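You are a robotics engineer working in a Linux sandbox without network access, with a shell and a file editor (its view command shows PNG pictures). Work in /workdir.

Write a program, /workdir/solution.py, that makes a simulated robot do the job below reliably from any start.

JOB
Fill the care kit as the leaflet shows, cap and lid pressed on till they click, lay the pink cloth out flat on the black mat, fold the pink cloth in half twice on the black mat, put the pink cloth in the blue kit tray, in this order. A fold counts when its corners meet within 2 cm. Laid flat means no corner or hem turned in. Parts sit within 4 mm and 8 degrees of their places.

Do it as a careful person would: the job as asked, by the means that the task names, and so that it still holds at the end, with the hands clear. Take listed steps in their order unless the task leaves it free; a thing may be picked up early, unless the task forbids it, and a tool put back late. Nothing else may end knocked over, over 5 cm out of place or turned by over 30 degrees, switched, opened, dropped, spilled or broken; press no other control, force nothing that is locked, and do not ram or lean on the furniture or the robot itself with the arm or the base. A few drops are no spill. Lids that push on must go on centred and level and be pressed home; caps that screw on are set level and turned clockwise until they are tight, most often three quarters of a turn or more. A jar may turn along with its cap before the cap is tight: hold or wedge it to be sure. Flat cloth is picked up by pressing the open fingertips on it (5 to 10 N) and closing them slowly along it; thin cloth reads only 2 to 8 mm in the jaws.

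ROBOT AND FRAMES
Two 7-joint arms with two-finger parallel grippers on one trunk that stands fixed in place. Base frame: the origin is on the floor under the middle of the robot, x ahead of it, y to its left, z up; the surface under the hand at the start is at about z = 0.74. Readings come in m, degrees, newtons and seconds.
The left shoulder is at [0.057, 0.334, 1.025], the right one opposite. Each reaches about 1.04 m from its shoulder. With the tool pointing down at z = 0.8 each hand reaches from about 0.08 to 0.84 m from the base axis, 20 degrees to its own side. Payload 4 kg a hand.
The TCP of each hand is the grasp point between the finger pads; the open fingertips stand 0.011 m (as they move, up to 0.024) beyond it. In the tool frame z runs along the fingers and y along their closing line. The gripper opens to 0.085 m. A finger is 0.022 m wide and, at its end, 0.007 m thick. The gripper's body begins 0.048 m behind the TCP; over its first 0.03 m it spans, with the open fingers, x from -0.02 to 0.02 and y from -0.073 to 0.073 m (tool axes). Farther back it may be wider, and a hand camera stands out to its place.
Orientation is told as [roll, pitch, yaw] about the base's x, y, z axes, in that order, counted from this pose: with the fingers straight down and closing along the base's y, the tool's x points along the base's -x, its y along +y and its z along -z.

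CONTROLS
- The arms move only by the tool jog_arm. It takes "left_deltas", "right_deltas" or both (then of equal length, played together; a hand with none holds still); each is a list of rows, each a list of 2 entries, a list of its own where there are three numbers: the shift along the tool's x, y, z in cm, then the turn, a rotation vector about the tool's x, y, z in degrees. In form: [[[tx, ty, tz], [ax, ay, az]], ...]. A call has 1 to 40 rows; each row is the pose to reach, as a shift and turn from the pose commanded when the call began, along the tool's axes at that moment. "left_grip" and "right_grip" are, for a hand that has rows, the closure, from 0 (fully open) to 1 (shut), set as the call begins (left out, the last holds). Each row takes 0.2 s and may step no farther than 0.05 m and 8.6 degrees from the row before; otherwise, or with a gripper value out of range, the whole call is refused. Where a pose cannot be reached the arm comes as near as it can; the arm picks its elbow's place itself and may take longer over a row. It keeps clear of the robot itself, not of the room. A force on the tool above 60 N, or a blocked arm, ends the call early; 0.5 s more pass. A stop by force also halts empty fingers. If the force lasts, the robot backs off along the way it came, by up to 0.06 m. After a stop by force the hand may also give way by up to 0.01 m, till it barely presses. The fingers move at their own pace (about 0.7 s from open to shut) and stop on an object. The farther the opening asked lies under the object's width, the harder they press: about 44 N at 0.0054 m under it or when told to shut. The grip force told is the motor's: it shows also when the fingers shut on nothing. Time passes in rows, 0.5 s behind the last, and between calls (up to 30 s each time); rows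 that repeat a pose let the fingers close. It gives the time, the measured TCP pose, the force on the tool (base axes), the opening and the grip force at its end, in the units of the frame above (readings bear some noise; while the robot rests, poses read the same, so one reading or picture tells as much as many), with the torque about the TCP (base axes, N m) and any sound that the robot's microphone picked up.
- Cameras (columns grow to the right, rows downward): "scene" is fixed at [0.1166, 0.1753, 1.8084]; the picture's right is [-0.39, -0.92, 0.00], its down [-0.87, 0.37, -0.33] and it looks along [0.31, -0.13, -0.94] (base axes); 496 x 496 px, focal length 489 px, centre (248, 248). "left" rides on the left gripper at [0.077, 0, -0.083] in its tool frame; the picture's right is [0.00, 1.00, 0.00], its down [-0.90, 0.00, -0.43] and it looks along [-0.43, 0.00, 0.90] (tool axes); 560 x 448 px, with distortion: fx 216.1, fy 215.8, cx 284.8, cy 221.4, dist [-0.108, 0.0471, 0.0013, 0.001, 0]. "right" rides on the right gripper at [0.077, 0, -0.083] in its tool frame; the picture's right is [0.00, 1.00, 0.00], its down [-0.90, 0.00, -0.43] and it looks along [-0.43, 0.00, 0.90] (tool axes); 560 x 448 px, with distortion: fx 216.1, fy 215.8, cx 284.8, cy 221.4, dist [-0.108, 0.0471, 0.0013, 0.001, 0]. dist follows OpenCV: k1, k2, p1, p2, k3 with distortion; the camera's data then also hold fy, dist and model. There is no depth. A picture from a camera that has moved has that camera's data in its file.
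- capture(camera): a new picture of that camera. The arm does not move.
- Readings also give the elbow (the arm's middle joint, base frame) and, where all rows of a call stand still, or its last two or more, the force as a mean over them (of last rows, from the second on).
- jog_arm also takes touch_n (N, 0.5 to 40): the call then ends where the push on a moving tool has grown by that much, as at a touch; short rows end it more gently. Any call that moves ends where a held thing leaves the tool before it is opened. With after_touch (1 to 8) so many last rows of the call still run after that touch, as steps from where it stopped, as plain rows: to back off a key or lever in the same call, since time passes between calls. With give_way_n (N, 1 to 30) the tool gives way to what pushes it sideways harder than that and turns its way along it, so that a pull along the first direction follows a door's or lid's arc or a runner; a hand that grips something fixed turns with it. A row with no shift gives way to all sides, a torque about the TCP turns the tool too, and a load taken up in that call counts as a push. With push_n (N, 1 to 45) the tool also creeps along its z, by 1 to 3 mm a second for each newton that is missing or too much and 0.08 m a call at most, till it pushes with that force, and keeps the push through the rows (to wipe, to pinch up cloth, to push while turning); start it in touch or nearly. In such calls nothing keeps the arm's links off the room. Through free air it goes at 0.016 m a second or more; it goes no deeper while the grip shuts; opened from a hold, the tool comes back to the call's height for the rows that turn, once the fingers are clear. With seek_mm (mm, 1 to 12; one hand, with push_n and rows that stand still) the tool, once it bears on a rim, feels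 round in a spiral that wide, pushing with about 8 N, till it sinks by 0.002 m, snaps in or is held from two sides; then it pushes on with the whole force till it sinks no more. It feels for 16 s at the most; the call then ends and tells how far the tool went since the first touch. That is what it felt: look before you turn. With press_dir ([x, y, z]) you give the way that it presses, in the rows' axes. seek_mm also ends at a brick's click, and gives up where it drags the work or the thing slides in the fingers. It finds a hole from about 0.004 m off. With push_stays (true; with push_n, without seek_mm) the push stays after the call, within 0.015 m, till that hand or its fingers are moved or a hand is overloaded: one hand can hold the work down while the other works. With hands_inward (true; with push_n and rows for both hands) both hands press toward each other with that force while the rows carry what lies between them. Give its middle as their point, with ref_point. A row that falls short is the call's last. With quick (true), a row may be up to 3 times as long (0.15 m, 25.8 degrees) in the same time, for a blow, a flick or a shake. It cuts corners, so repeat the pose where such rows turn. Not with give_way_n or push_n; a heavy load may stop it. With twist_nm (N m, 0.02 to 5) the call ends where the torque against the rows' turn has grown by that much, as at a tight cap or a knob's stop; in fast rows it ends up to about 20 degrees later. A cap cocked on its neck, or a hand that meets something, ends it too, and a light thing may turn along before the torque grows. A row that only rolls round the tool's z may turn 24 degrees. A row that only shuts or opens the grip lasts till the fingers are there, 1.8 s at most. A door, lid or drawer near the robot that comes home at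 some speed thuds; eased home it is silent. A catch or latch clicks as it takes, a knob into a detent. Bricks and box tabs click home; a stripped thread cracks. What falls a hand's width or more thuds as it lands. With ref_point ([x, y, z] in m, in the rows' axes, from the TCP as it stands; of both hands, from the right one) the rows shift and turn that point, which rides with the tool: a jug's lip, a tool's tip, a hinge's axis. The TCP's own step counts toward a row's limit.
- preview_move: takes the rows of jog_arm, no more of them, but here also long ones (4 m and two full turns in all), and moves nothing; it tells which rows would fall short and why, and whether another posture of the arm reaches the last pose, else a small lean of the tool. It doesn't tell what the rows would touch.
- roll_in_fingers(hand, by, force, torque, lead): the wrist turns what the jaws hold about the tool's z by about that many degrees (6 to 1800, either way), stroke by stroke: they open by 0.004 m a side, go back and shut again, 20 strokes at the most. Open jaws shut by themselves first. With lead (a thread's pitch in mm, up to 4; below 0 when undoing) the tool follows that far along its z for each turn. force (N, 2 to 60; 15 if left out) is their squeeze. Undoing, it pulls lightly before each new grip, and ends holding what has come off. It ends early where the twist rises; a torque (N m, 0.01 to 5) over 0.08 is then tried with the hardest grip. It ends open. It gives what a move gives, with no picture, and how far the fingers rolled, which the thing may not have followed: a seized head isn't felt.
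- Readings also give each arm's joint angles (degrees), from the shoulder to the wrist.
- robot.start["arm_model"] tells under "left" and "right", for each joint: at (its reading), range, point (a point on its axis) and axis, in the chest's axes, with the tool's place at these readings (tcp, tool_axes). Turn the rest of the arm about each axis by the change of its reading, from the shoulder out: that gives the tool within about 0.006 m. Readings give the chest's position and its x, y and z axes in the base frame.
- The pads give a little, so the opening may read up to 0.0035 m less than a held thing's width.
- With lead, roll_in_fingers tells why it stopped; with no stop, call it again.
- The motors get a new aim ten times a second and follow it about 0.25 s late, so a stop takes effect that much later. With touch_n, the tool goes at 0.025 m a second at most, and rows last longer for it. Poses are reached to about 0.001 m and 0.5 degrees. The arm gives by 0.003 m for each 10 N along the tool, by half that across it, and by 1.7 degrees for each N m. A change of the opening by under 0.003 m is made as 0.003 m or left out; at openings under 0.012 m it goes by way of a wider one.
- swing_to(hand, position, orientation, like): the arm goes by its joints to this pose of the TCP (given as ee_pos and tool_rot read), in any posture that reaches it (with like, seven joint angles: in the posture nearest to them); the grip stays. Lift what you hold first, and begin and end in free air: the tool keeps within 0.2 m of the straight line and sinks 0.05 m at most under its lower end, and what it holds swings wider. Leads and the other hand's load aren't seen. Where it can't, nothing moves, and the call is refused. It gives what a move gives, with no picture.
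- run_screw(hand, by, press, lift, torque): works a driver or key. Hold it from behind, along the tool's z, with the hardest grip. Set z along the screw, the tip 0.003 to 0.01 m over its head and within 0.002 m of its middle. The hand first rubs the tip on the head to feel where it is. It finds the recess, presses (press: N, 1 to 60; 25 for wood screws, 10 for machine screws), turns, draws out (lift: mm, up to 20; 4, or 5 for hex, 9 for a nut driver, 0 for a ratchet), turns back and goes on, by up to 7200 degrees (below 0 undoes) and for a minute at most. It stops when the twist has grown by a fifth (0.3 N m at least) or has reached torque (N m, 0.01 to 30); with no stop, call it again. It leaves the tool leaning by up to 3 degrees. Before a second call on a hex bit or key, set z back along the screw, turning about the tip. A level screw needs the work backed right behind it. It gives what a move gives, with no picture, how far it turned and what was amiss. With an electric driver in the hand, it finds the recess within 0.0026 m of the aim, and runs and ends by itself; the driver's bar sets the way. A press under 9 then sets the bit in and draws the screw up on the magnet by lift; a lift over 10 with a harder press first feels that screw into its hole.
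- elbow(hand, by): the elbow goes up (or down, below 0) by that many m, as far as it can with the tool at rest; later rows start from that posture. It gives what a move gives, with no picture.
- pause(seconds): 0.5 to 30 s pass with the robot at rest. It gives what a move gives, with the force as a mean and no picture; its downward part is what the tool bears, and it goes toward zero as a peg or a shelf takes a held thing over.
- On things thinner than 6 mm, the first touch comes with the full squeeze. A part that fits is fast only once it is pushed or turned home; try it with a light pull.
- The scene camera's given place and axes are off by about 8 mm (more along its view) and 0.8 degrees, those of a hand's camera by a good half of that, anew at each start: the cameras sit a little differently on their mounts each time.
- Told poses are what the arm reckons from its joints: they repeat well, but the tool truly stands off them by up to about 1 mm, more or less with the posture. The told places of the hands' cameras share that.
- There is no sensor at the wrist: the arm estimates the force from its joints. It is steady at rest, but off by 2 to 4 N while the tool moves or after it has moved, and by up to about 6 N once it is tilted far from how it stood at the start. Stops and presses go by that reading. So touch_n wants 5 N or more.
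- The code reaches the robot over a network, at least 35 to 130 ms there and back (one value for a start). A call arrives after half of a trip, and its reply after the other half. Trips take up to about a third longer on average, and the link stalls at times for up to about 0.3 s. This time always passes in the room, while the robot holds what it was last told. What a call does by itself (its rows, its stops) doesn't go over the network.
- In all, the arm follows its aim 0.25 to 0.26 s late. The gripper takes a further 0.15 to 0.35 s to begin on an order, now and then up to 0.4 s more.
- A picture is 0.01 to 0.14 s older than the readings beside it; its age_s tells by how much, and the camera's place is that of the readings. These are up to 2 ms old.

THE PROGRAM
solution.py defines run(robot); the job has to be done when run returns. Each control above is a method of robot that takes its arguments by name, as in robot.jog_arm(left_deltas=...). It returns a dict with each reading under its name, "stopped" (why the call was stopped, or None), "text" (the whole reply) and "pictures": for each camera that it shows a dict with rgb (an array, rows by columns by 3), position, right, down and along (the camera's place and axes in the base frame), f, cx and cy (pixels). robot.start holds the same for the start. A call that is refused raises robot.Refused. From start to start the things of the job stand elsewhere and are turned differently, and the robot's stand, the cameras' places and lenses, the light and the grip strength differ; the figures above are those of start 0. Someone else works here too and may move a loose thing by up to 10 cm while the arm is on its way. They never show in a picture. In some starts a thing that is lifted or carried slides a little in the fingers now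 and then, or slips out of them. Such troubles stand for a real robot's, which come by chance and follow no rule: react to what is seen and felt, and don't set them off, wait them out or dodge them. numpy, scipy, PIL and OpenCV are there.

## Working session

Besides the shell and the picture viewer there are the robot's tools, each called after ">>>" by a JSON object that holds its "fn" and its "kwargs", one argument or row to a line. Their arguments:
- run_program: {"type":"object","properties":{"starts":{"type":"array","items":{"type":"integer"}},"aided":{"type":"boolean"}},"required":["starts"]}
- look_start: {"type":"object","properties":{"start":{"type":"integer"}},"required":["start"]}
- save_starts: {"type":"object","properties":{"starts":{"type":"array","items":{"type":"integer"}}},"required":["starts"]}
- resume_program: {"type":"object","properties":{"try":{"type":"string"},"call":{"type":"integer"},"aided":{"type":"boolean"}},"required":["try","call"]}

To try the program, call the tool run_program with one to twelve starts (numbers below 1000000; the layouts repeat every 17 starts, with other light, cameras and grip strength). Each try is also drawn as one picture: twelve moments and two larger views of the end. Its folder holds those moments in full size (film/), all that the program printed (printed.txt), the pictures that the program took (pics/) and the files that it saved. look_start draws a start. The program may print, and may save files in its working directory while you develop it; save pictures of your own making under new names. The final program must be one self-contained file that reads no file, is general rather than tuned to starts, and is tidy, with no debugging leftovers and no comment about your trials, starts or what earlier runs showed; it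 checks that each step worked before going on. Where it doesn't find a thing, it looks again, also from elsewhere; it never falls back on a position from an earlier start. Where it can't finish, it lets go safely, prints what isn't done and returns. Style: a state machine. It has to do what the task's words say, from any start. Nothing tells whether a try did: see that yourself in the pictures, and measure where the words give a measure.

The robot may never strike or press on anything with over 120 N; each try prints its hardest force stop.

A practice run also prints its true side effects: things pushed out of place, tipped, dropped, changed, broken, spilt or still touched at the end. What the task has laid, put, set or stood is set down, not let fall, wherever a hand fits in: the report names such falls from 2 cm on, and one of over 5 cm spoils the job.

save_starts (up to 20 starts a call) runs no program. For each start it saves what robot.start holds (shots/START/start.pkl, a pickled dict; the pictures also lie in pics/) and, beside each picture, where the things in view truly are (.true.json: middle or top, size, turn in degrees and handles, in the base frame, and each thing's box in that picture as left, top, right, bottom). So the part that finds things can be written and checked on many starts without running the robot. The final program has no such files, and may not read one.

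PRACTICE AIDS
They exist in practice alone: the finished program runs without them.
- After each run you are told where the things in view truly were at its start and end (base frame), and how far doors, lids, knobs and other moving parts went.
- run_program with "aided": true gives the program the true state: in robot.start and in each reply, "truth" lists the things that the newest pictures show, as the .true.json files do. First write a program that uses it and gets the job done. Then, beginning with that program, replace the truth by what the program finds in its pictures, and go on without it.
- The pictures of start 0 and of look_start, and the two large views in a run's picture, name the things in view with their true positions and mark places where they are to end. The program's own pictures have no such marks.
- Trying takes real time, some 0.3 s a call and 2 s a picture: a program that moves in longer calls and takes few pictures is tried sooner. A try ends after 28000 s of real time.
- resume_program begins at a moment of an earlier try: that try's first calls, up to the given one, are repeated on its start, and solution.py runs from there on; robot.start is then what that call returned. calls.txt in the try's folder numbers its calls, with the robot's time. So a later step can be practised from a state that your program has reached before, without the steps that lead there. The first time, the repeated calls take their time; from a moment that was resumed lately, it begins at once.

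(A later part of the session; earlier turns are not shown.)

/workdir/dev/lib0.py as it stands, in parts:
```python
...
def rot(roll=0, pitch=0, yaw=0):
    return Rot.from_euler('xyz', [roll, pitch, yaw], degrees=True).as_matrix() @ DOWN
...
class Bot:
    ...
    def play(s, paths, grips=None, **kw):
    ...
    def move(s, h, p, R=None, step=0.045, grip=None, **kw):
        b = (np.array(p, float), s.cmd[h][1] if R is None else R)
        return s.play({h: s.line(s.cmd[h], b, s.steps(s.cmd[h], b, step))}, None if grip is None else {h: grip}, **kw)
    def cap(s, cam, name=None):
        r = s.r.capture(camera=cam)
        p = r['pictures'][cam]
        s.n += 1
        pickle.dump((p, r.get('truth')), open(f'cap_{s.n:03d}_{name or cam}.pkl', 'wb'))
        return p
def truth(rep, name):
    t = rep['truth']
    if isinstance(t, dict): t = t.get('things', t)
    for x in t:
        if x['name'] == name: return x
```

View /workdir/v/a.png

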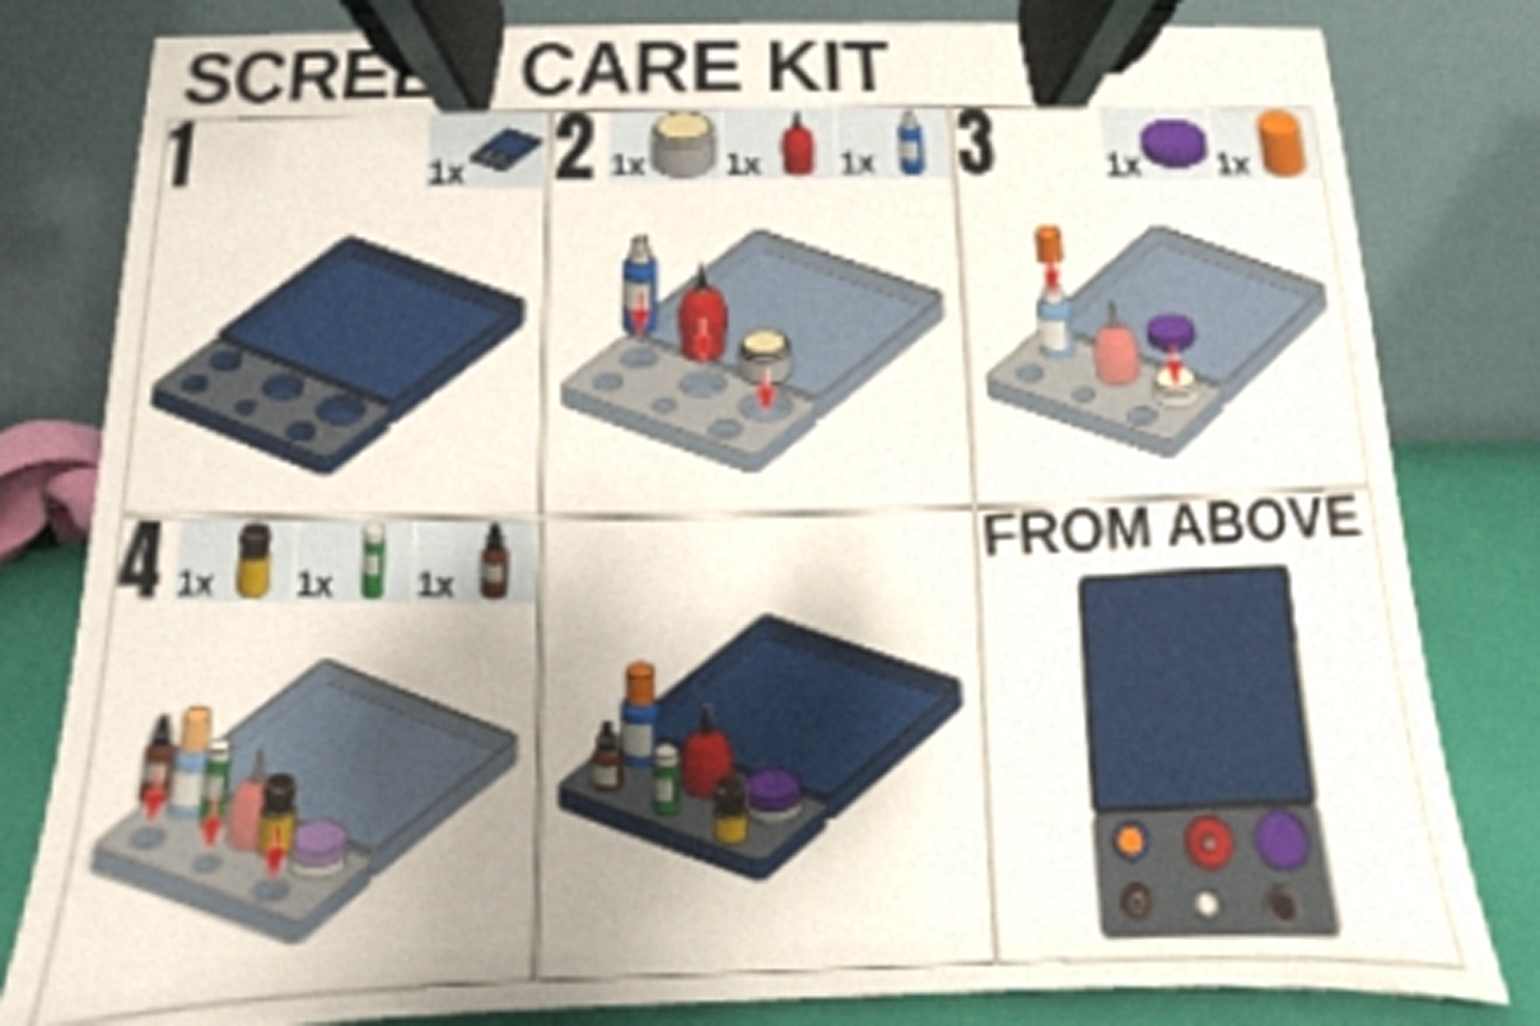

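View /workdir/v/b.png

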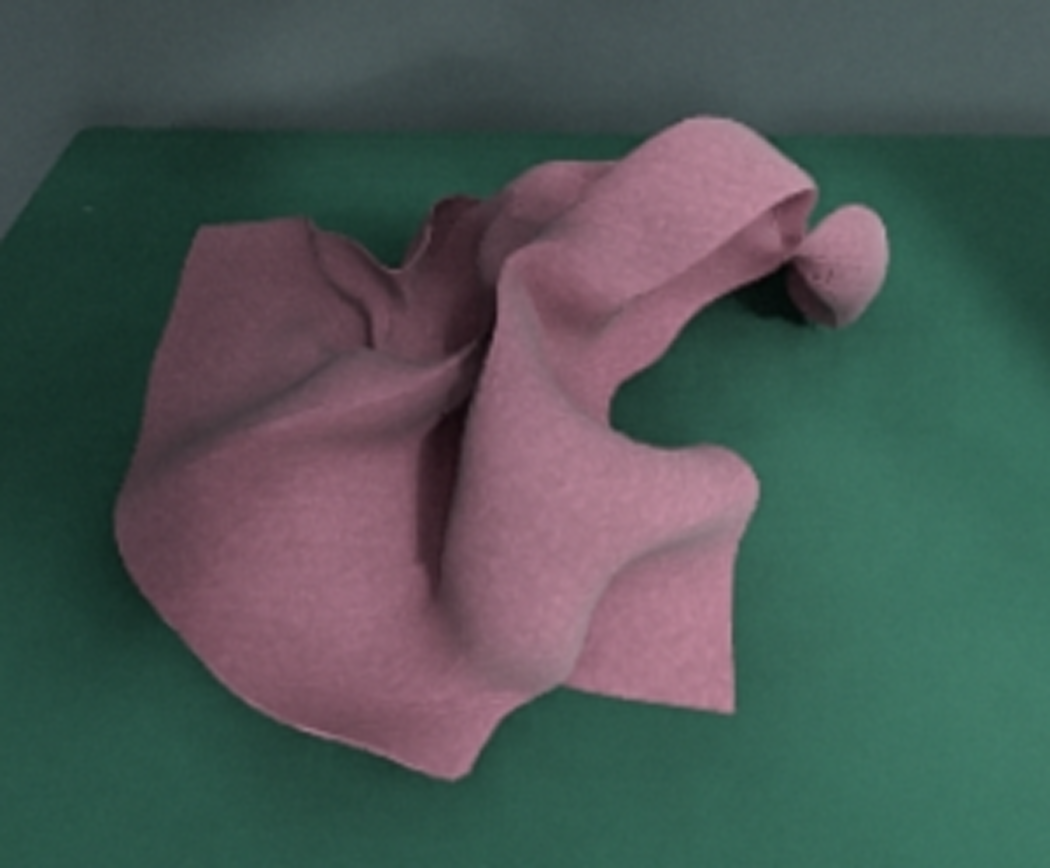

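View /workdir/runs/003_start7/film.png

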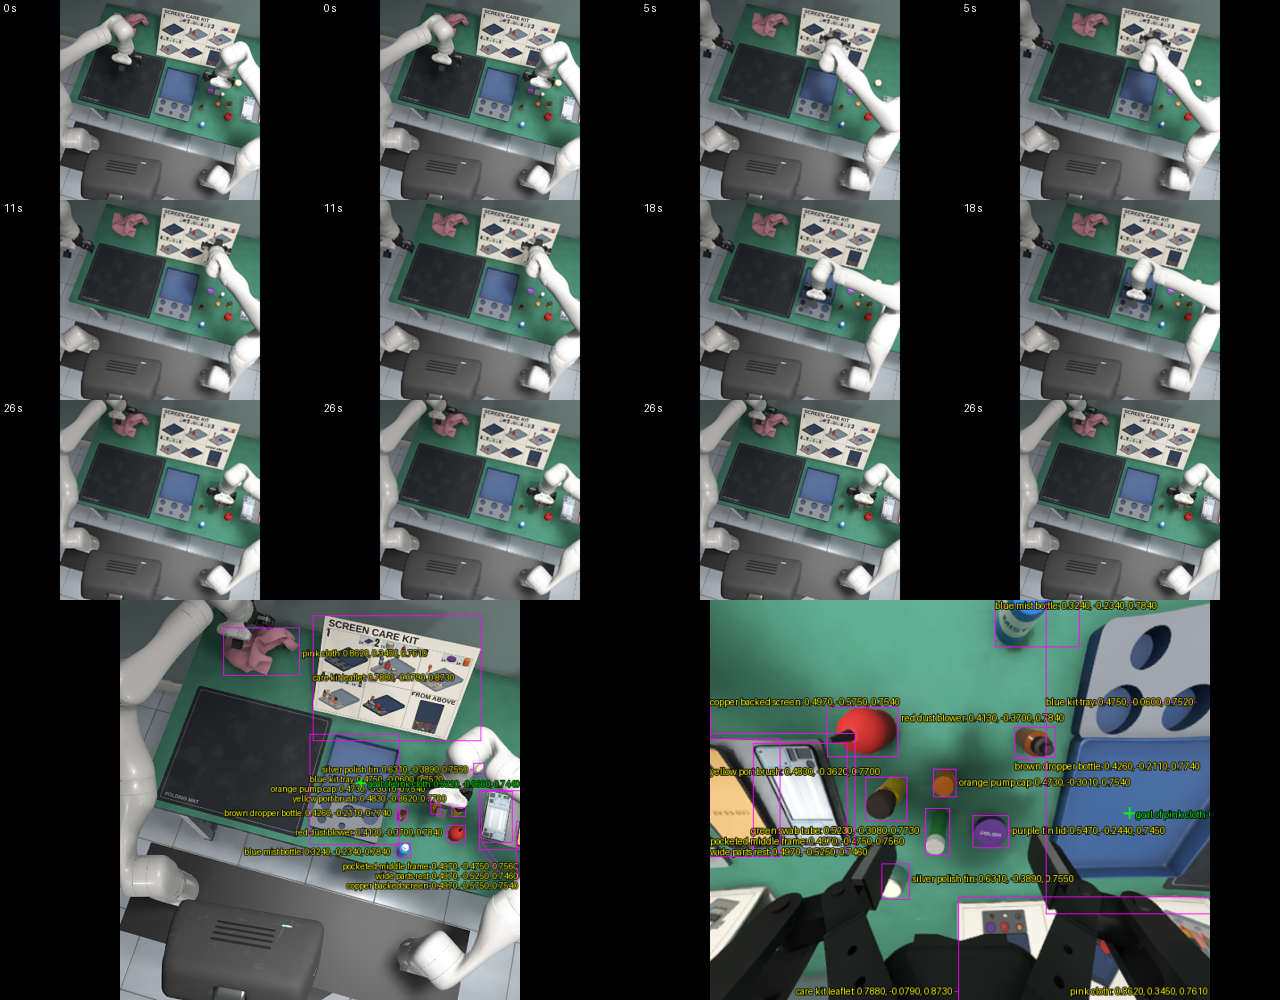

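```bash
cd /workdir && cat >> dev/lib0.py <<'EOF'

TZ = 0.74
def clo(w): return float(np.clip(1 - w / 0.085, 0, 1))
def brief(r, h):
    return f"t={r['time_s']} p={r[h+'_ee_pos']} rot={r[h+'_tool_rot']} F={r[h+'_force']} w={r[h+'_gripper_width']} gf={r[h+'_gripper_force']} stop={r['stopped']} " + ' '.join(l for l in r['text'].split('\n') if not l.startswith(('left_', 'right_', 'time_s', 'chest', 'left joints', 'right joints')))
def cloth(b, tag=''):
    t = truth(b.last, 'pink cloth')
    print('  CLOTH', tag, t)
    return t
def pinch(b, h, xy, R, w=0.04, push=7):
    z = R[:, 2]
    tip = np.array([xy[0], xy[1], TZ])
    b.move(h, tip - z * 0.07, R, grip=clo(w)); print(' above', brief(b.last, h))
    b.move(h, tip - z * 0.03, R)
    b.move(h, tip - z * 0.005, R, step=0.004, touch_n=5); print(' touch', brief(b.last, h))
    b.play({h: [b.cmd[h]] * 4}, push_n=push); print(' push', brief(b.last, h))
    b.play({h: [b.cmd[h]] * 8}, {h: 1.0}, push_n=push); print(' shut', brief(b.last, h))
EOF
cat dev/lib0.py > solution.py; cat >> solution.py <<'EOF'

def run(robot):
    b = Bot(robot)
    t0 = time.time()
    C = cloth(b)
    c = np.array(C['own_corners'][3])
    m = np.array(C['centre'])
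    d = (m - c)[:2]; d /= np.linalg.norm(d)
    pinch(b, 'left', c[:2] + d * 0.02, rot(0, -10, 0))
    b.cap('left'); cloth(b)
    p = b.cmd['left'][0]
    b.move('left', p + [0, 0, 0.05], step=0.02); b.cap('left'); print(brief(b.last, 'left')); cloth(b)
    b.move('left', [0.7, 0.3, 1.25], step=0.03); print(brief(b.last, 'left')); cloth(b)
    b.move('left', [0.5, 0.25, 1.25], rot(), step=0.03); print(brief(b.last, 'left')); cloth(b)
    print(time.time() - t0)
    b.move('right', [0.5, -0.1, 1.05], rot(0, -70, 90)); print(brief(b.last, 'right')); cloth(b)
    b.cap('right'); b.cap('scene')
    for yaw in (45, 90, 135):
        b.move('left', [0.5, 0.25, 1.25], rot(0, 0, yaw)); print(brief(b.last, 'left'))
        b.last = robot.pause(seconds=1)
        b.cap('right'); cloth(b)
    print(time.time() - t0)
EOF
cat > dev/mont.py <<'EOF'
import sys, glob, cv2, numpy as np, os
def mont(files, out, cols=3, size=(560, 448), rot=True):
    L = []
    for f in files:
        im = cv2.imread(f)
        if rot and 'scene' not in f and im.shape[:2] == (448, 560): im = cv2.rotate(im, cv2.ROTATE_180)
        s = min(size[0] / im.shape[1], size[1] / im.shape[0])
        im = cv2.resize(im, None, fx=s, fy=s, interpolation=cv2.INTER_AREA if s < 1 else cv2.INTER_CUBIC)
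        c = np.zeros((size[1], size[0], 3), np.uint8); c[:im.shape[0], :im.shape[1]] = im[:size[1], :size[0]]
        cv2.putText(c, os.path.basename(f)[:-4], (4, 16), 0, 0.55, (0, 255, 255), 1, cv2.LINE_AA)
        L.append(c)
    while len(L) % cols: L.append(np.zeros_like(L[0]))
    cv2.imwrite(out, np.vstack([np.hstack(L[i:i + cols]) for i in range(0, len(L), cols)]))
if __name__ == '__main__':
    d = sys.argv[1]
    d = d if os.path.isdir(d) else sorted(glob.glob(f'/workdir/runs/{d}*'))[-1]
    fs = [f for f in sorted(glob.glob(d + '/pics/*.png')) if '/000_' not in f]
    sl = sys.argv[2] if len(sys.argv) > 2 else ':'
    fs = eval(f'fs[{sl}]')
    cols = int(sys.argv[3]) if len(sys.argv) > 3 else 3
    sc = float(sys.argv[4]) if len(sys.argv) > 4 else 1
    mont(fs, '/workdir/v/m.png', cols, (int(560 * sc), int(448 * sc)))
    print(d, len(fs))
EOF
```

```text
(no output)
```

>>> {"fn": "run_program", "kwargs": {
  "starts": [7],
  "aided": true
}}

```text
start 7: the program ran to its end; ended at 35 s after 22 calls; force stops 0; side effects: kit cloth is still touched; picture: runs/004_start7/film.png
truly, at the start (base frame, m): blue mist bottle middle [0.324, -0.234, 0.784], turned 68.0 degrees; red dust blower middle [0.413, -0.37, 0.784], turned -85.0 degrees; silver polish tin middle [0.631, -0.389, 0.755], turned -41.0 degrees; brown dropper bottle middle [0.426, -0.211, 0.774], turned -167.0 degrees; green swab tube middle [0.523, -0.308, 0.773], turned 111.0 degrees; yellow port brush middle [0.483, -0.362, 0.77], turned 118.0 degrees; orange pump cap middle [0.473, -0.301, 0.754], turned 45.0 degrees; purple tin lid middle [0.547, -0.244, 0.745], turned 81.0 degrees; pink cloth middle [0.862, 0.345, 0.761], its own corners [[0.897, 0.233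, 0.752], [0.886, 0.343, 0.741], [0.912, 0.476, 0.741], [0.768, 0.304, 0.741]], 31% lying open; black mat top [0.482, 0.28, 0.74], turned -90.0 degrees; kit case top [0.522, -0.06, 0.744], turned -90.0 degrees; blue kit tray middle [0.475, -0.06, 0.752], turned -90.0 degrees; pocketed middle frame middle [0.497, -0.475, 0.756], turned -90.0 degrees; care kit leaflet middle [0.788, -0.079, 0.873], turned -89.0 degrees; wide parts rest middle [0.497, -0.525, 0.746], turned -90.0 degrees; copper backed screen middle [0.497, -0.575, 0.754], turned -90.0 degrees
truly, at the end (base frame, m): blue mist bottle middle [0.324, -0.234, 0.784], turned 68.0 degrees; red dust blower middle [0.413, -0.37, 0.784], turned -85.0 degrees; brown dropper bottle middle [0.426, -0.211, 0.774], turned -167.0 degrees; green swab tube middle [0.523, -0.308, 0.773], turned 111.0 degrees; yellow port brush middle [0.483, -0.362, 0.77], turned 118.0 degrees; orange pump cap middle [0.473, -0.301, 0.754], turned 45.0 degrees; purple tin lid middle [0.547, -0.244, 0.745], turned 81.0 degrees; pink cloth middle [0.514, 0.239, 1.036], its own corners [[0.505, 0.182, 0.972], [0.476, 0.27, 0.85], [0.566, 0.281, 0.978], [0.509, 0.242, 1.219]], 13% lying open; black mat top [0.482, 0.28, 0.74], turned -90.0 degrees; kit case top [0.522, -0.06, 0.744], turned -90.0 degrees; blue kit tray middle [0.475, -0.06, 0.752], turned -90.0 degrees; care kit leaflet middle [0.788, -0.079, 0.873], turned -89.0 degrees
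': [[0.643, 0.304, 0.825], [0.666, 0.254, 0.855], [0.78, 0.269, 0.832], [0.772, 0.373, 0.773]], 'top_z': 1.119, 'own_corners': [[0.683, 0.267, 0.845], [0.754, 0.336, 0.741], [0.735, 0.265, 0.866], [0.705, 0.304, 1.113]], 'lies_open': 0.16}
t=20.2 p=[0.4992, 0.2508, 1.2519] rot=[-0.5, -0.9, 0.0] F=[1.9, -0.1, -0.5] w=0.0015 gf=37.4 stop=None 
  CLOTH  {'name': 'pink cloth', 'centre': [0.481, 0.252, 1.031], 'corners': [[0.408, 0.267, 0.93], [0.405, 0.225, 0.961], [0.529, 0.201, 0.942], [0.532, 0.305, 0.879]], 'top_z': 1.231, 'own_corners': [[0.436, 0.23, 0.959], [0.494, 0.302, 0.842], [0.5, 0.192, 0.985], [0.481, 0.25, 1.227]], 'lies_open': 0.16}
73.89580655097961
t=24.1 p=[0.4991, -0.1181, 1.0437] rot=[14.0, -61.3, 66.5] F=[0.9, -3.7, -1.1] w=0.0851 gf=0.1 stop=None right hand out of reach, approached as far as the arm can: row 13 (row 13: joint 7 at its end (1 is at the shoulder); short by 0.009 m and 7.0 degrees)
  CLOTH  {'name': 'pink cloth', 'centre': [0.484, 0.252, 1.03], 'corners': [[0.414, 0.261, 0.928], [0.413, 0.219, 0.96], [0.543, 0.218, 0.935], [0.535, 0.31, 0.881]], 'top_z': 1.23, 'own_corners': [[0.436, 0.232, 0.958], [0.498, 0.303, 0.842], [0.509, 0.192, 0.986], [0.482, 0.25, 1.226]], 'lies_open': 0.16}
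t=26.3 p=[0.4992, 0.2507, 1.2515] rot=[-0.7, -0.6, 44.9] F=[1.5, 1.4, 0.6] w=0.0015 gf=36.8 stop=None 
  CLOTH  {'name': 'pink cloth', 'centre': [0.486, 0.236, 1.032], 'corners': [[0.423, 0.248, 0.915], [0.436, 0.19, 0.954], [0.533, 0.192, 0.997], [0.531, 0.293, 0.883]], 'top_z': 1.231, 'own_corners': [[0.432, 0.221, 0.966], [0.496, 0.286, 0.844], [0.536, 0.199, 0.979], [0.488, 0.238, 1.224]], 'lies_open': 0.15}
t=29.9 p=[0.4997, 0.2512, 1.2514] rot=[-0.8, 0.0, 90.0] F=[1.7, 0.6, -0.5] w=0.0015 gf=37.2 stop=None 
  CLOTH  {'name': 'pink cloth', 'centre': [0.501, 0.233, 1.036], 'corners': [[0.436, 0.221, 0.919], [0.46, 0.182, 0.947], [0.567, 0.221, 0.995], [0.525, 0.301, 0.89]], 'top_z': 1.231, 'own_corners': [[0.455, 0.199, 0.971], [0.494, 0.283, 0.85], [0.568, 0.227, 0.977], [0.501, 0.235, 1.223]], 'lies_open': 0.14}
t=33.6 p=[0.4994, 0.2512, 1.2518] rot=[-0.6, 1.2, 134.9] F=[0.6, 2.2, 0.8] w=0.0015 gf=36.3 stop=None 
  CLOTH  {'name': 'pink cloth', 'centre': [0.515, 0.239, 1.036], 'corners': [[0.478, 0.184, 0.919], [0.523, 0.174, 0.947], [0.569, 0.278, 0.995], [0.485, 0.303, 0.89]], 'top_z': 1.231, 'own_corners': [[0.508, 0.182, 0.972], [0.476, 0.269, 0.85], [0.565, 0.284, 0.978], [0.509, 0.242, 1.219]], 'lies_open': 0.13}
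127.4931275844574
```

```bash
cd /workdir; grep -v CLOTH runs/004_start7/printed.txt | head; python3 dev/mont.py 004 : 4 0.8
```

```text
 above t=2.3 p=[0.7743, 0.3114, 0.8086] rot=[-0.2, -9.8, -0.1] F=[-0.3, 0.7, -1.0] w=0.0405 gf=0.1 stop=None 
 touch t=5.3 p=[0.7832, 0.3119, 0.7651] rot=[-0.1, -9.9, 0.0] F=[2.3, 0.4, 0.9] w=0.0405 gf=0.0 stop=stopped in row 4 (left hand): the force on the tool changed by as much as was asked; the commanded pose now lies on the row's line, as far along as the tool got stopped in row 4 (left hand): the force on the tool changed by as much as was asked; the commanded pose now lies on the row's line, as far along as the tool got
 push t=6.7 p=[0.7845, 0.3126, 0.7646] rot=[0.2, -10.1, 0.0] F=[0.3, 0.3, 7.9] w=0.0409 gf=1.2 stop=None 
 shut t=9.5 p=[0.7831, 0.3122, 0.767] rot=[0.2, -10.1, 0.0] F=[0.9, 1.1, 2.8] w=0.0015 gf=37.0 stop=None 
t=11.0 p=[0.7827, 0.3112, 0.8153] rot=[0.2, -10.1, 0.0] F=[1.2, 0.7, -0.2] w=0.0015 gf=36.4 stop=None 
t=16.6 p=[0.7185, 0.3041, 1.141] rot=[-0.1, -10.5, 0.0] F=[1.2, 2.0, 0.4] w=0.0015 gf=36.8 stop=None left hand out of reach, approached as far as the arm can: row 12 (row 12: joint 4, 7 at its end (1 is at the shoulder); short by 0.021 m and 0.0 degrees)
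t=20.2 p=[0.4992, 0.2508, 1.2519] rot=[-0.5, -0.9, 0.0] F=[1.9, -0.1, -0.5] w=0.0015 gf=37.4 stop=None 
73.89580655097961
t=24.1 p=[0.4991, -0.1181, 1.0437] rot=[14.0, -61.3, 66.5] F=[0.9, -3.7, -1.1] w=0.0851 gf=0.1 stop=None right hand out of reach, approached as far as the arm can: row 13 (row 13: joint 7 at its end (1 is at the shoulder); short by 0.009 m and 7.0 degrees)
t=26.3 p=[0.4992, 0.2507, 1.2515] rot=[-0.7, -0.6, 44.9] F=[1.5, 1.4, 0.6] w=0.0015 gf=36.8 stop=None 
/workdir/runs/004_start7 7
```

View /workdir/v/m.png

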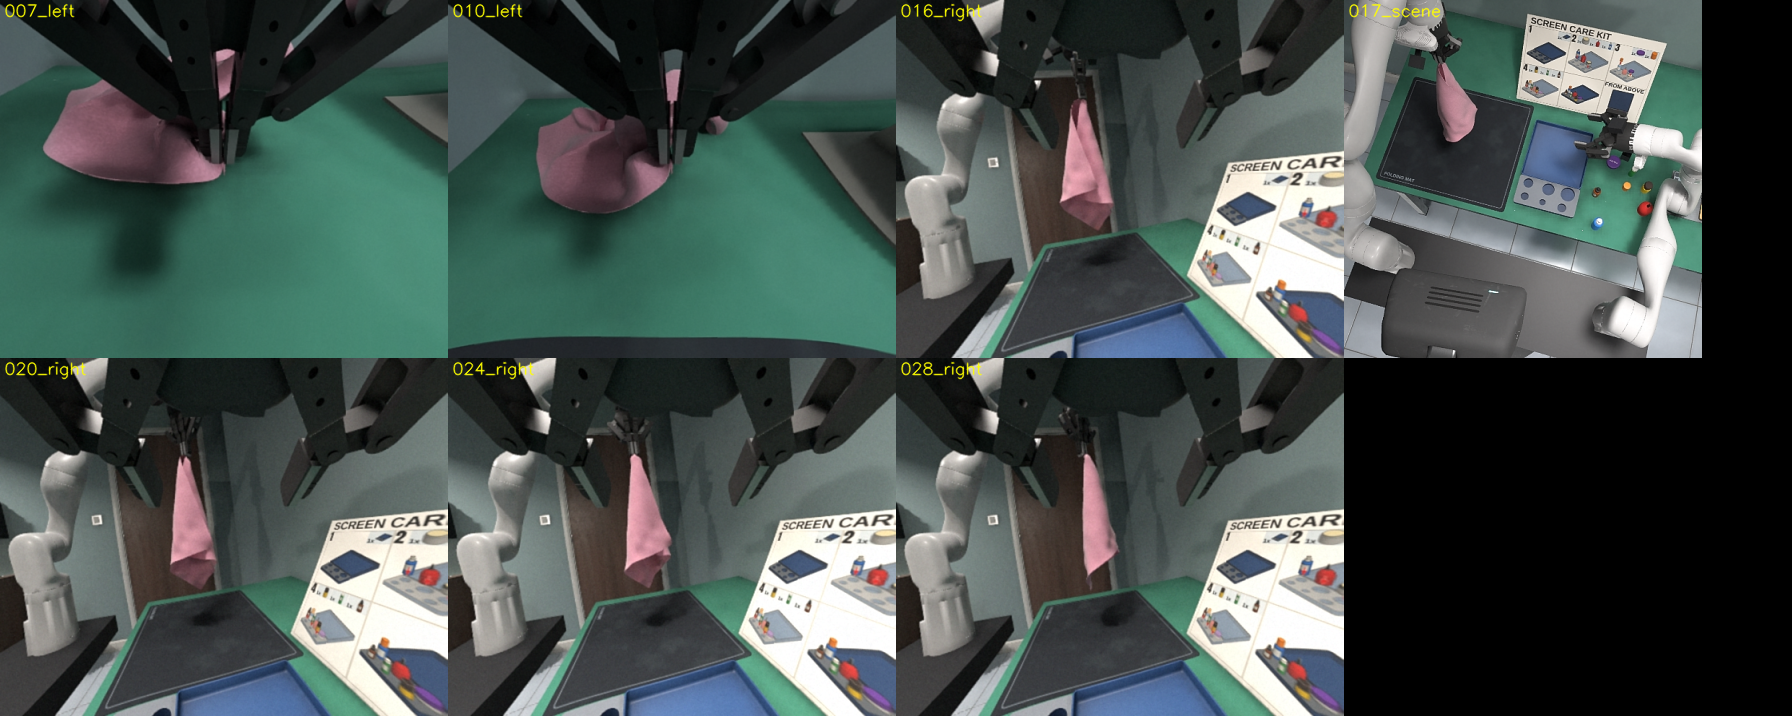

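```bash
cd /workdir && cat > dev/lib1.py <<'EOF'
import math, pickle, time, os
import numpy as np
import cv2
from scipy.spatial.transform import Rotation as Rot

DOWN = np.diag([-1.0, 1.0, -1.0])
TZ = 0.74
HANDS = ('left', 'right')
def rot(roll=0, pitch=0, yaw=0):
    return Rot.from_euler('xyz', [roll, pitch, yaw], degrees=True).as_matrix() @ DOWN
def unit(v): v = np.asarray(v, float); return v / np.linalg.norm(v)
def ang(v): return math.degrees(math.atan2(v[1], v[0]))
def dirv(a): return np.array([math.cos(math.radians(a)), math.sin(math.radians(a)), 0.0])
def wrap(a): return (a + 180) % 360 - 180
def clo(w): return float(np.clip(1 - w / 0.085, 0, 1))
def P3(xy, z): return np.array([xy[0], xy[1], z], float)

def rodr(a, t):
    K = np.array([[0, -a[2], a[1]], [a[2], 0, -a[0]], [-a[1], a[0], 0]])
    return np.eye(3) + math.sin(t) * K + (1 - math.cos(t)) * K @ K

class Chain:
    def __init__(s, m, chest):
        s.at = np.radians(m['at']); s.lim = np.radians(m['range'])
        s.pt = np.array(m['point']) + chest; s.ax = np.array([unit(a) for a in m['axis']])
        s.tcp = np.array(m['tcp']) + chest; s.R = np.array(m['tool_axes']).T
        s.shoulder = np.array([s.pt[0][0], s.pt[0][1], s.pt[1][2]])
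    def fk(s, q):
        R = np.eye(3); t = np.zeros(3); pts = []; axs = []
        for i in range(7):
            pts.append(R @ s.pt[i] + t); axs.append(R @ s.ax[i])
            Q = rodr(s.ax[i], q[i] - s.at[i])
            t = t + R @ (s.pt[i] - Q @ s.pt[i]); R = R @ Q
        return R @ s.tcp + t, R @ s.R, np.array(pts), np.array(axs)
    def ik(s, p, R, q, pull=0.0, n=40):
        q = np.array(q, float)
        for _ in range(n):
            a, A, pts, axs = s.fk(q)
            e = np.r_[p - a, 0.3 * Rot.from_matrix(R @ A.T).as_rotvec()]
            J = np.vstack([np.cross(axs, a - pts).T, 0.3 * axs.T])
            Ji = J.T @ np.linalg.inv(J @ J.T + 1e-4 * np.eye(6))
            d = Ji @ e
            if pull:
                g = np.zeros(7); g[2] = -q[2] * pull
                d += g - Ji @ (J @ g)
            d *= min(1, 0.35 / (np.abs(d).max() + 1e-9))
            q = np.clip(q + d, s.lim[:, 0] + 0.03, s.lim[:, 1] - 0.03)
            if np.abs(d).max() < 1e-3: break
        a, A, _, _ = s.fk(q)
        return q, np.linalg.norm(np.r_[p - a, 0.3 * Rot.from_matrix(R @ A.T).as_rotvec()])
    def seed(s, p, yaw):
        az = ang(p - s.shoulder)
        up1 = np.sign(s.ax[0][2]); up7 = np.sign(s.ax[6][2])
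        return np.radians([up1 * az, 25, 0, 90, 0, 65, up7 * wrap(yaw - az - 180)])

class Pose:
    """tip position + heading (unwrapped), pitch, roll"""
    def __init__(s, p, yaw=180.0, pitch=0.0, roll=0.0):
        s.p = np.array(p, float); s.a = np.array([roll, pitch, yaw], float)
    @property
    def R(s): return rot(*s.a)
    def mix(s, o, t):
        a = s.a + (o.a - s.a) * t
        return Pose(s.p + (o.p - s.p) * t, a[2], a[1], a[0])
    def at(s, p): return Pose(p, s.a[2], s.a[1], s.a[0])
    def by(s, d): return s.at(s.p + np.asarray(d, float))

def tip_pose(tip, yaw, pitch=0, roll=0, beyond=0.024):
    return Pose(np.asarray(tip, float) - rot(roll, pitch, yaw)[:, 2] * beyond, yaw, pitch, roll)

class Bot:
    def __init__(s, robot):
        s.r = robot; s.last = robot.start; s.n = 0; s.t0 = time.time()
        am = robot.start.get('arm_model') or pickle.load(open('/workdir/shots/0/start.pkl', 'rb'))['arm_model']
        s.chain = {h: Chain(am[h], np.array(robot.start['chest position'])) for h in HANDS}
        s.cmd = {}
        for h in HANDS:
            s.cmd[h] = s.meas(h, 180 + s.az(h, np.array(s.last[h + '_ee_pos'])))
    def az(s, h, p): return ang(np.asarray(p)[:2] - s.chain[h].shoulder[:2])
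    def head(s, h, p, yaw):
        m = 180 + s.az(h, p)
        return m + wrap(yaw - m)
    def meas(s, h, near=None):
        r = s.last[h + '_tool_rot']
        near = s.cmd[h].a[2] if near is None else near
        return Pose(s.last[h + '_ee_pos'], near + wrap(r[2] - near), r[1], r[0])
    def rows(s, h, poses):
        p0, R0 = s.cmd[h].p, s.cmd[h].R
        return [[(R0.T @ (q.p - p0) * 100).tolist(), Rot.from_matrix(R0.T @ q.R).as_rotvec(degrees=True).tolist()] for q in poses]
    def play(s, paths, grips=None, **kw):
        n = len(next(iter(paths.values())))
        for i in range(0, n, 40):
            a = {h + '_deltas': s.rows(h, P[i:i + 40]) for h, P in paths.items()}
            if grips and i == 0:
                a.update({h + '_grip': g for h, g in grips.items()})
            s.last = s.r.jog_arm(**a, **kw)
            for h, P in paths.items():
                s.cmd[h] = P[i:i + 40][-1]
                m = s.meas(h)
                if s.last['stopped'] or np.linalg.norm(m.p - s.cmd[h].p) > 0.006 or 'push_n' in kw or 'out of reach' in s.last['text']:
                    s.cmd[h] = m
            if 'out of reach' in s.last['text']: print('   !!', s.notes())
            if s.last['stopped']: break
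        return s.last
    def notes(s):
        return ' '.join(l for l in s.last['text'].split('\n') if not l.startswith(('left_', 'right_', 'time_s', 'chest', 'left joints', 'right joints')))
    def path(s, ways, step=0.045, turn=8.0):
        cur = {h: s.cmd[h] for h in ways}; out = {h: [] for h in ways}
        ways = {h: w if isinstance(w, list) else [w] for h, w in ways.items()}
        for k in range(len(next(iter(ways.values())))):
            n = 1
            for h in ways:
                b = ways[h][k]
                n = max(n, math.ceil(np.linalg.norm(b.p - cur[h].p) / step - 1e-6), math.ceil(np.linalg.norm(b.a - cur[h].a) / turn - 1e-6))
            for h in ways:
                out[h] += [cur[h].mix(ways[h][k], j / n) for j in range(1, n + 1)]; cur[h] = ways[h][k]
        return out
    def go(s, step=0.045, turn=8.0, grips=None, opts={}, **ways):
        return s.play(s.path(ways, step, turn), grips, **opts)
    def move(s, h, w, step=0.045, grip=None, **kw):
        return s.play(s.path({h: w}, step), None if grip is None else {h: grip}, **kw)
    def swing(s, h, q):
        c = s.chain[h]
        j, e = c.ik(q.p, q.R, c.seed(q.p, q.a[2]), pull=0.3)
        s.last = s.r.swing_to(hand=h, position=q.p.tolist(), orientation=[q.a[0], q.a[1], wrap(q.a[2])], like=np.degrees(j).tolist())
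        s.cmd[h] = q
        print('  swing', h, np.degrees(j).round(), round(e, 4), s.brief(h))
    def cap(s, cam, name=None):
        r = s.r.capture(camera=cam)
        p = r['pictures'][cam]
        s.n += 1
        if 'truth' in r: s.last = dict(s.last, truth=r['truth'])
        pickle.dump((p, r.get('truth')), open(f'cap_{s.n:03d}_{name or cam}.pkl', 'wb'))
        return p
    def brief(s, h):
        r = s.last
        return f"t={r['time_s']} wall={time.time()-s.t0:.0f} p={r[h+'_ee_pos']} rot={r[h+'_tool_rot']} F={r[h+'_force']} w={r[h+'_gripper_width']} gf={r[h+'_gripper_force']} q={np.round(r[h+'_joint angles'])} " + s.notes()[:90]
    def truth(s, name):
        for x in s.last['truth']:
            if x['name'] == name: return x
    def cloth(s, tag=''):
        t = s.truth('pink cloth')
        if t is None:
            s.cap('scene'); t = s.truth('pink cloth')
        print('  CLOTH', tag, t['own_corners'], 'top', t['top_z'], 'open', t['lies_open'], 't', s.last['time_s'])
        return np.array(t['own_corners'])
    def lean(s, h, tip, yaw, least=0, up=0.06):
        """smallest pitch that reaches tip"""
        sg = 1 if abs(wrap(yaw - s.az(h, tip))) > 90 else -1
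        for t in range(least, 66, 3):
            ok = True
            for dz in (0, up):
                w = tip + [0, 0, dz] - rot(0, sg * t, yaw)[:, 2] * 0.334
                ok &= np.linalg.norm(w - s.chain[h].shoulder) < 0.715
            if ok: break
        return sg * t
    def pinch(s, h, xy, yaw, pitch, w=0.04, push=7, high=0.07):
        tip = P3(xy, TZ)
        low = 0.011 * abs(math.sin(math.radians(pitch)))
        q = tip_pose(tip + [0, 0, low], yaw, pitch)
        s.move(h, [q.by([0, 0, high]), q.by([0, 0, 0.008])], grip=clo(w))
        s.move(h, q.by([0, 0, -0.015]), step=0.004, touch_n=5); print('  touch', s.brief(h))
        d = (q.R.T @ [0, 0, -1.0]).tolist()
        s.play({h: [s.cmd[h]] * 3}, push_n=push, press_dir=d); print('  push', s.brief(h))
        s.play({h: [s.cmd[h]] * 6}, {h: 1.0}, push_n=push, press_dir=d); print('  shut', s.brief(h))
        s.move(h, s.cmd[h].by([0, 0, 0.01]))
    def view(s, h, xy, height=0.42, yaw=None):
        """camera straight down over xy"""
        yaw = 180 + s.az(h, xy) if yaw is None else yaw
        R = rot(0, 25.5, yaw)
        return Pose(P3(xy, TZ + height) - R @ [0.077, 0, -0.083], yaw, 25.5)
EOF
cat dev/lib1.py > solution.py; cat >> solution.py <<'EOF'

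def run(robot):
    b = Bot(robot)
    C = b.cloth()
    M = np.array(b.truth('black mat')['top'])
    b.swing('left', Pose([0.5, 0.35, 1.05], 180, 20))
    b.swing('right', Pose([0.45, -0.3, 1.05], 200, 20))
    c = C[3]; m = np.array(b.truth('pink cloth')['centre'])
    d = unit((m - c)[:2])
    xy = c[:2] + d * 0.02
    yaw = b.head('left', xy, ang(d) + 180)
    pitch = b.lean('left', P3(xy, TZ), yaw)
    print(yaw, pitch)
    b.pinch('left', xy, yaw, pitch)
    q = b.cmd['left']
    up = tip_pose(P3(M + [0.13, 0.1, 0], TZ + 0.40), 200, 45)
    end = tip_pose(P3(M + [-0.15, -0.15, 0], TZ + 0.015), 225, 45)
    b.move('left', [q.by([0, 0, 0.05]), tip_pose(q.p + [-0.03, 0, 0.3], 200, 45), up], step=0.04); b.cloth('up')
    b.move('left', [up.mix(end, 0.5).by([0, 0, -0.06]), end], step=0.025); b.cloth('down'); print(b.brief('left'))
    b.play({'left': [end] * 3}, {'left': 0.4})
    b.move('left', [end.by([-0.02, -0.02, 0.05]), b.view('left', M, 0.42, 180)]); print(b.brief('left'))
    b.cap('left'); b.cloth('end')
EOF
```

```text
(no output)
```

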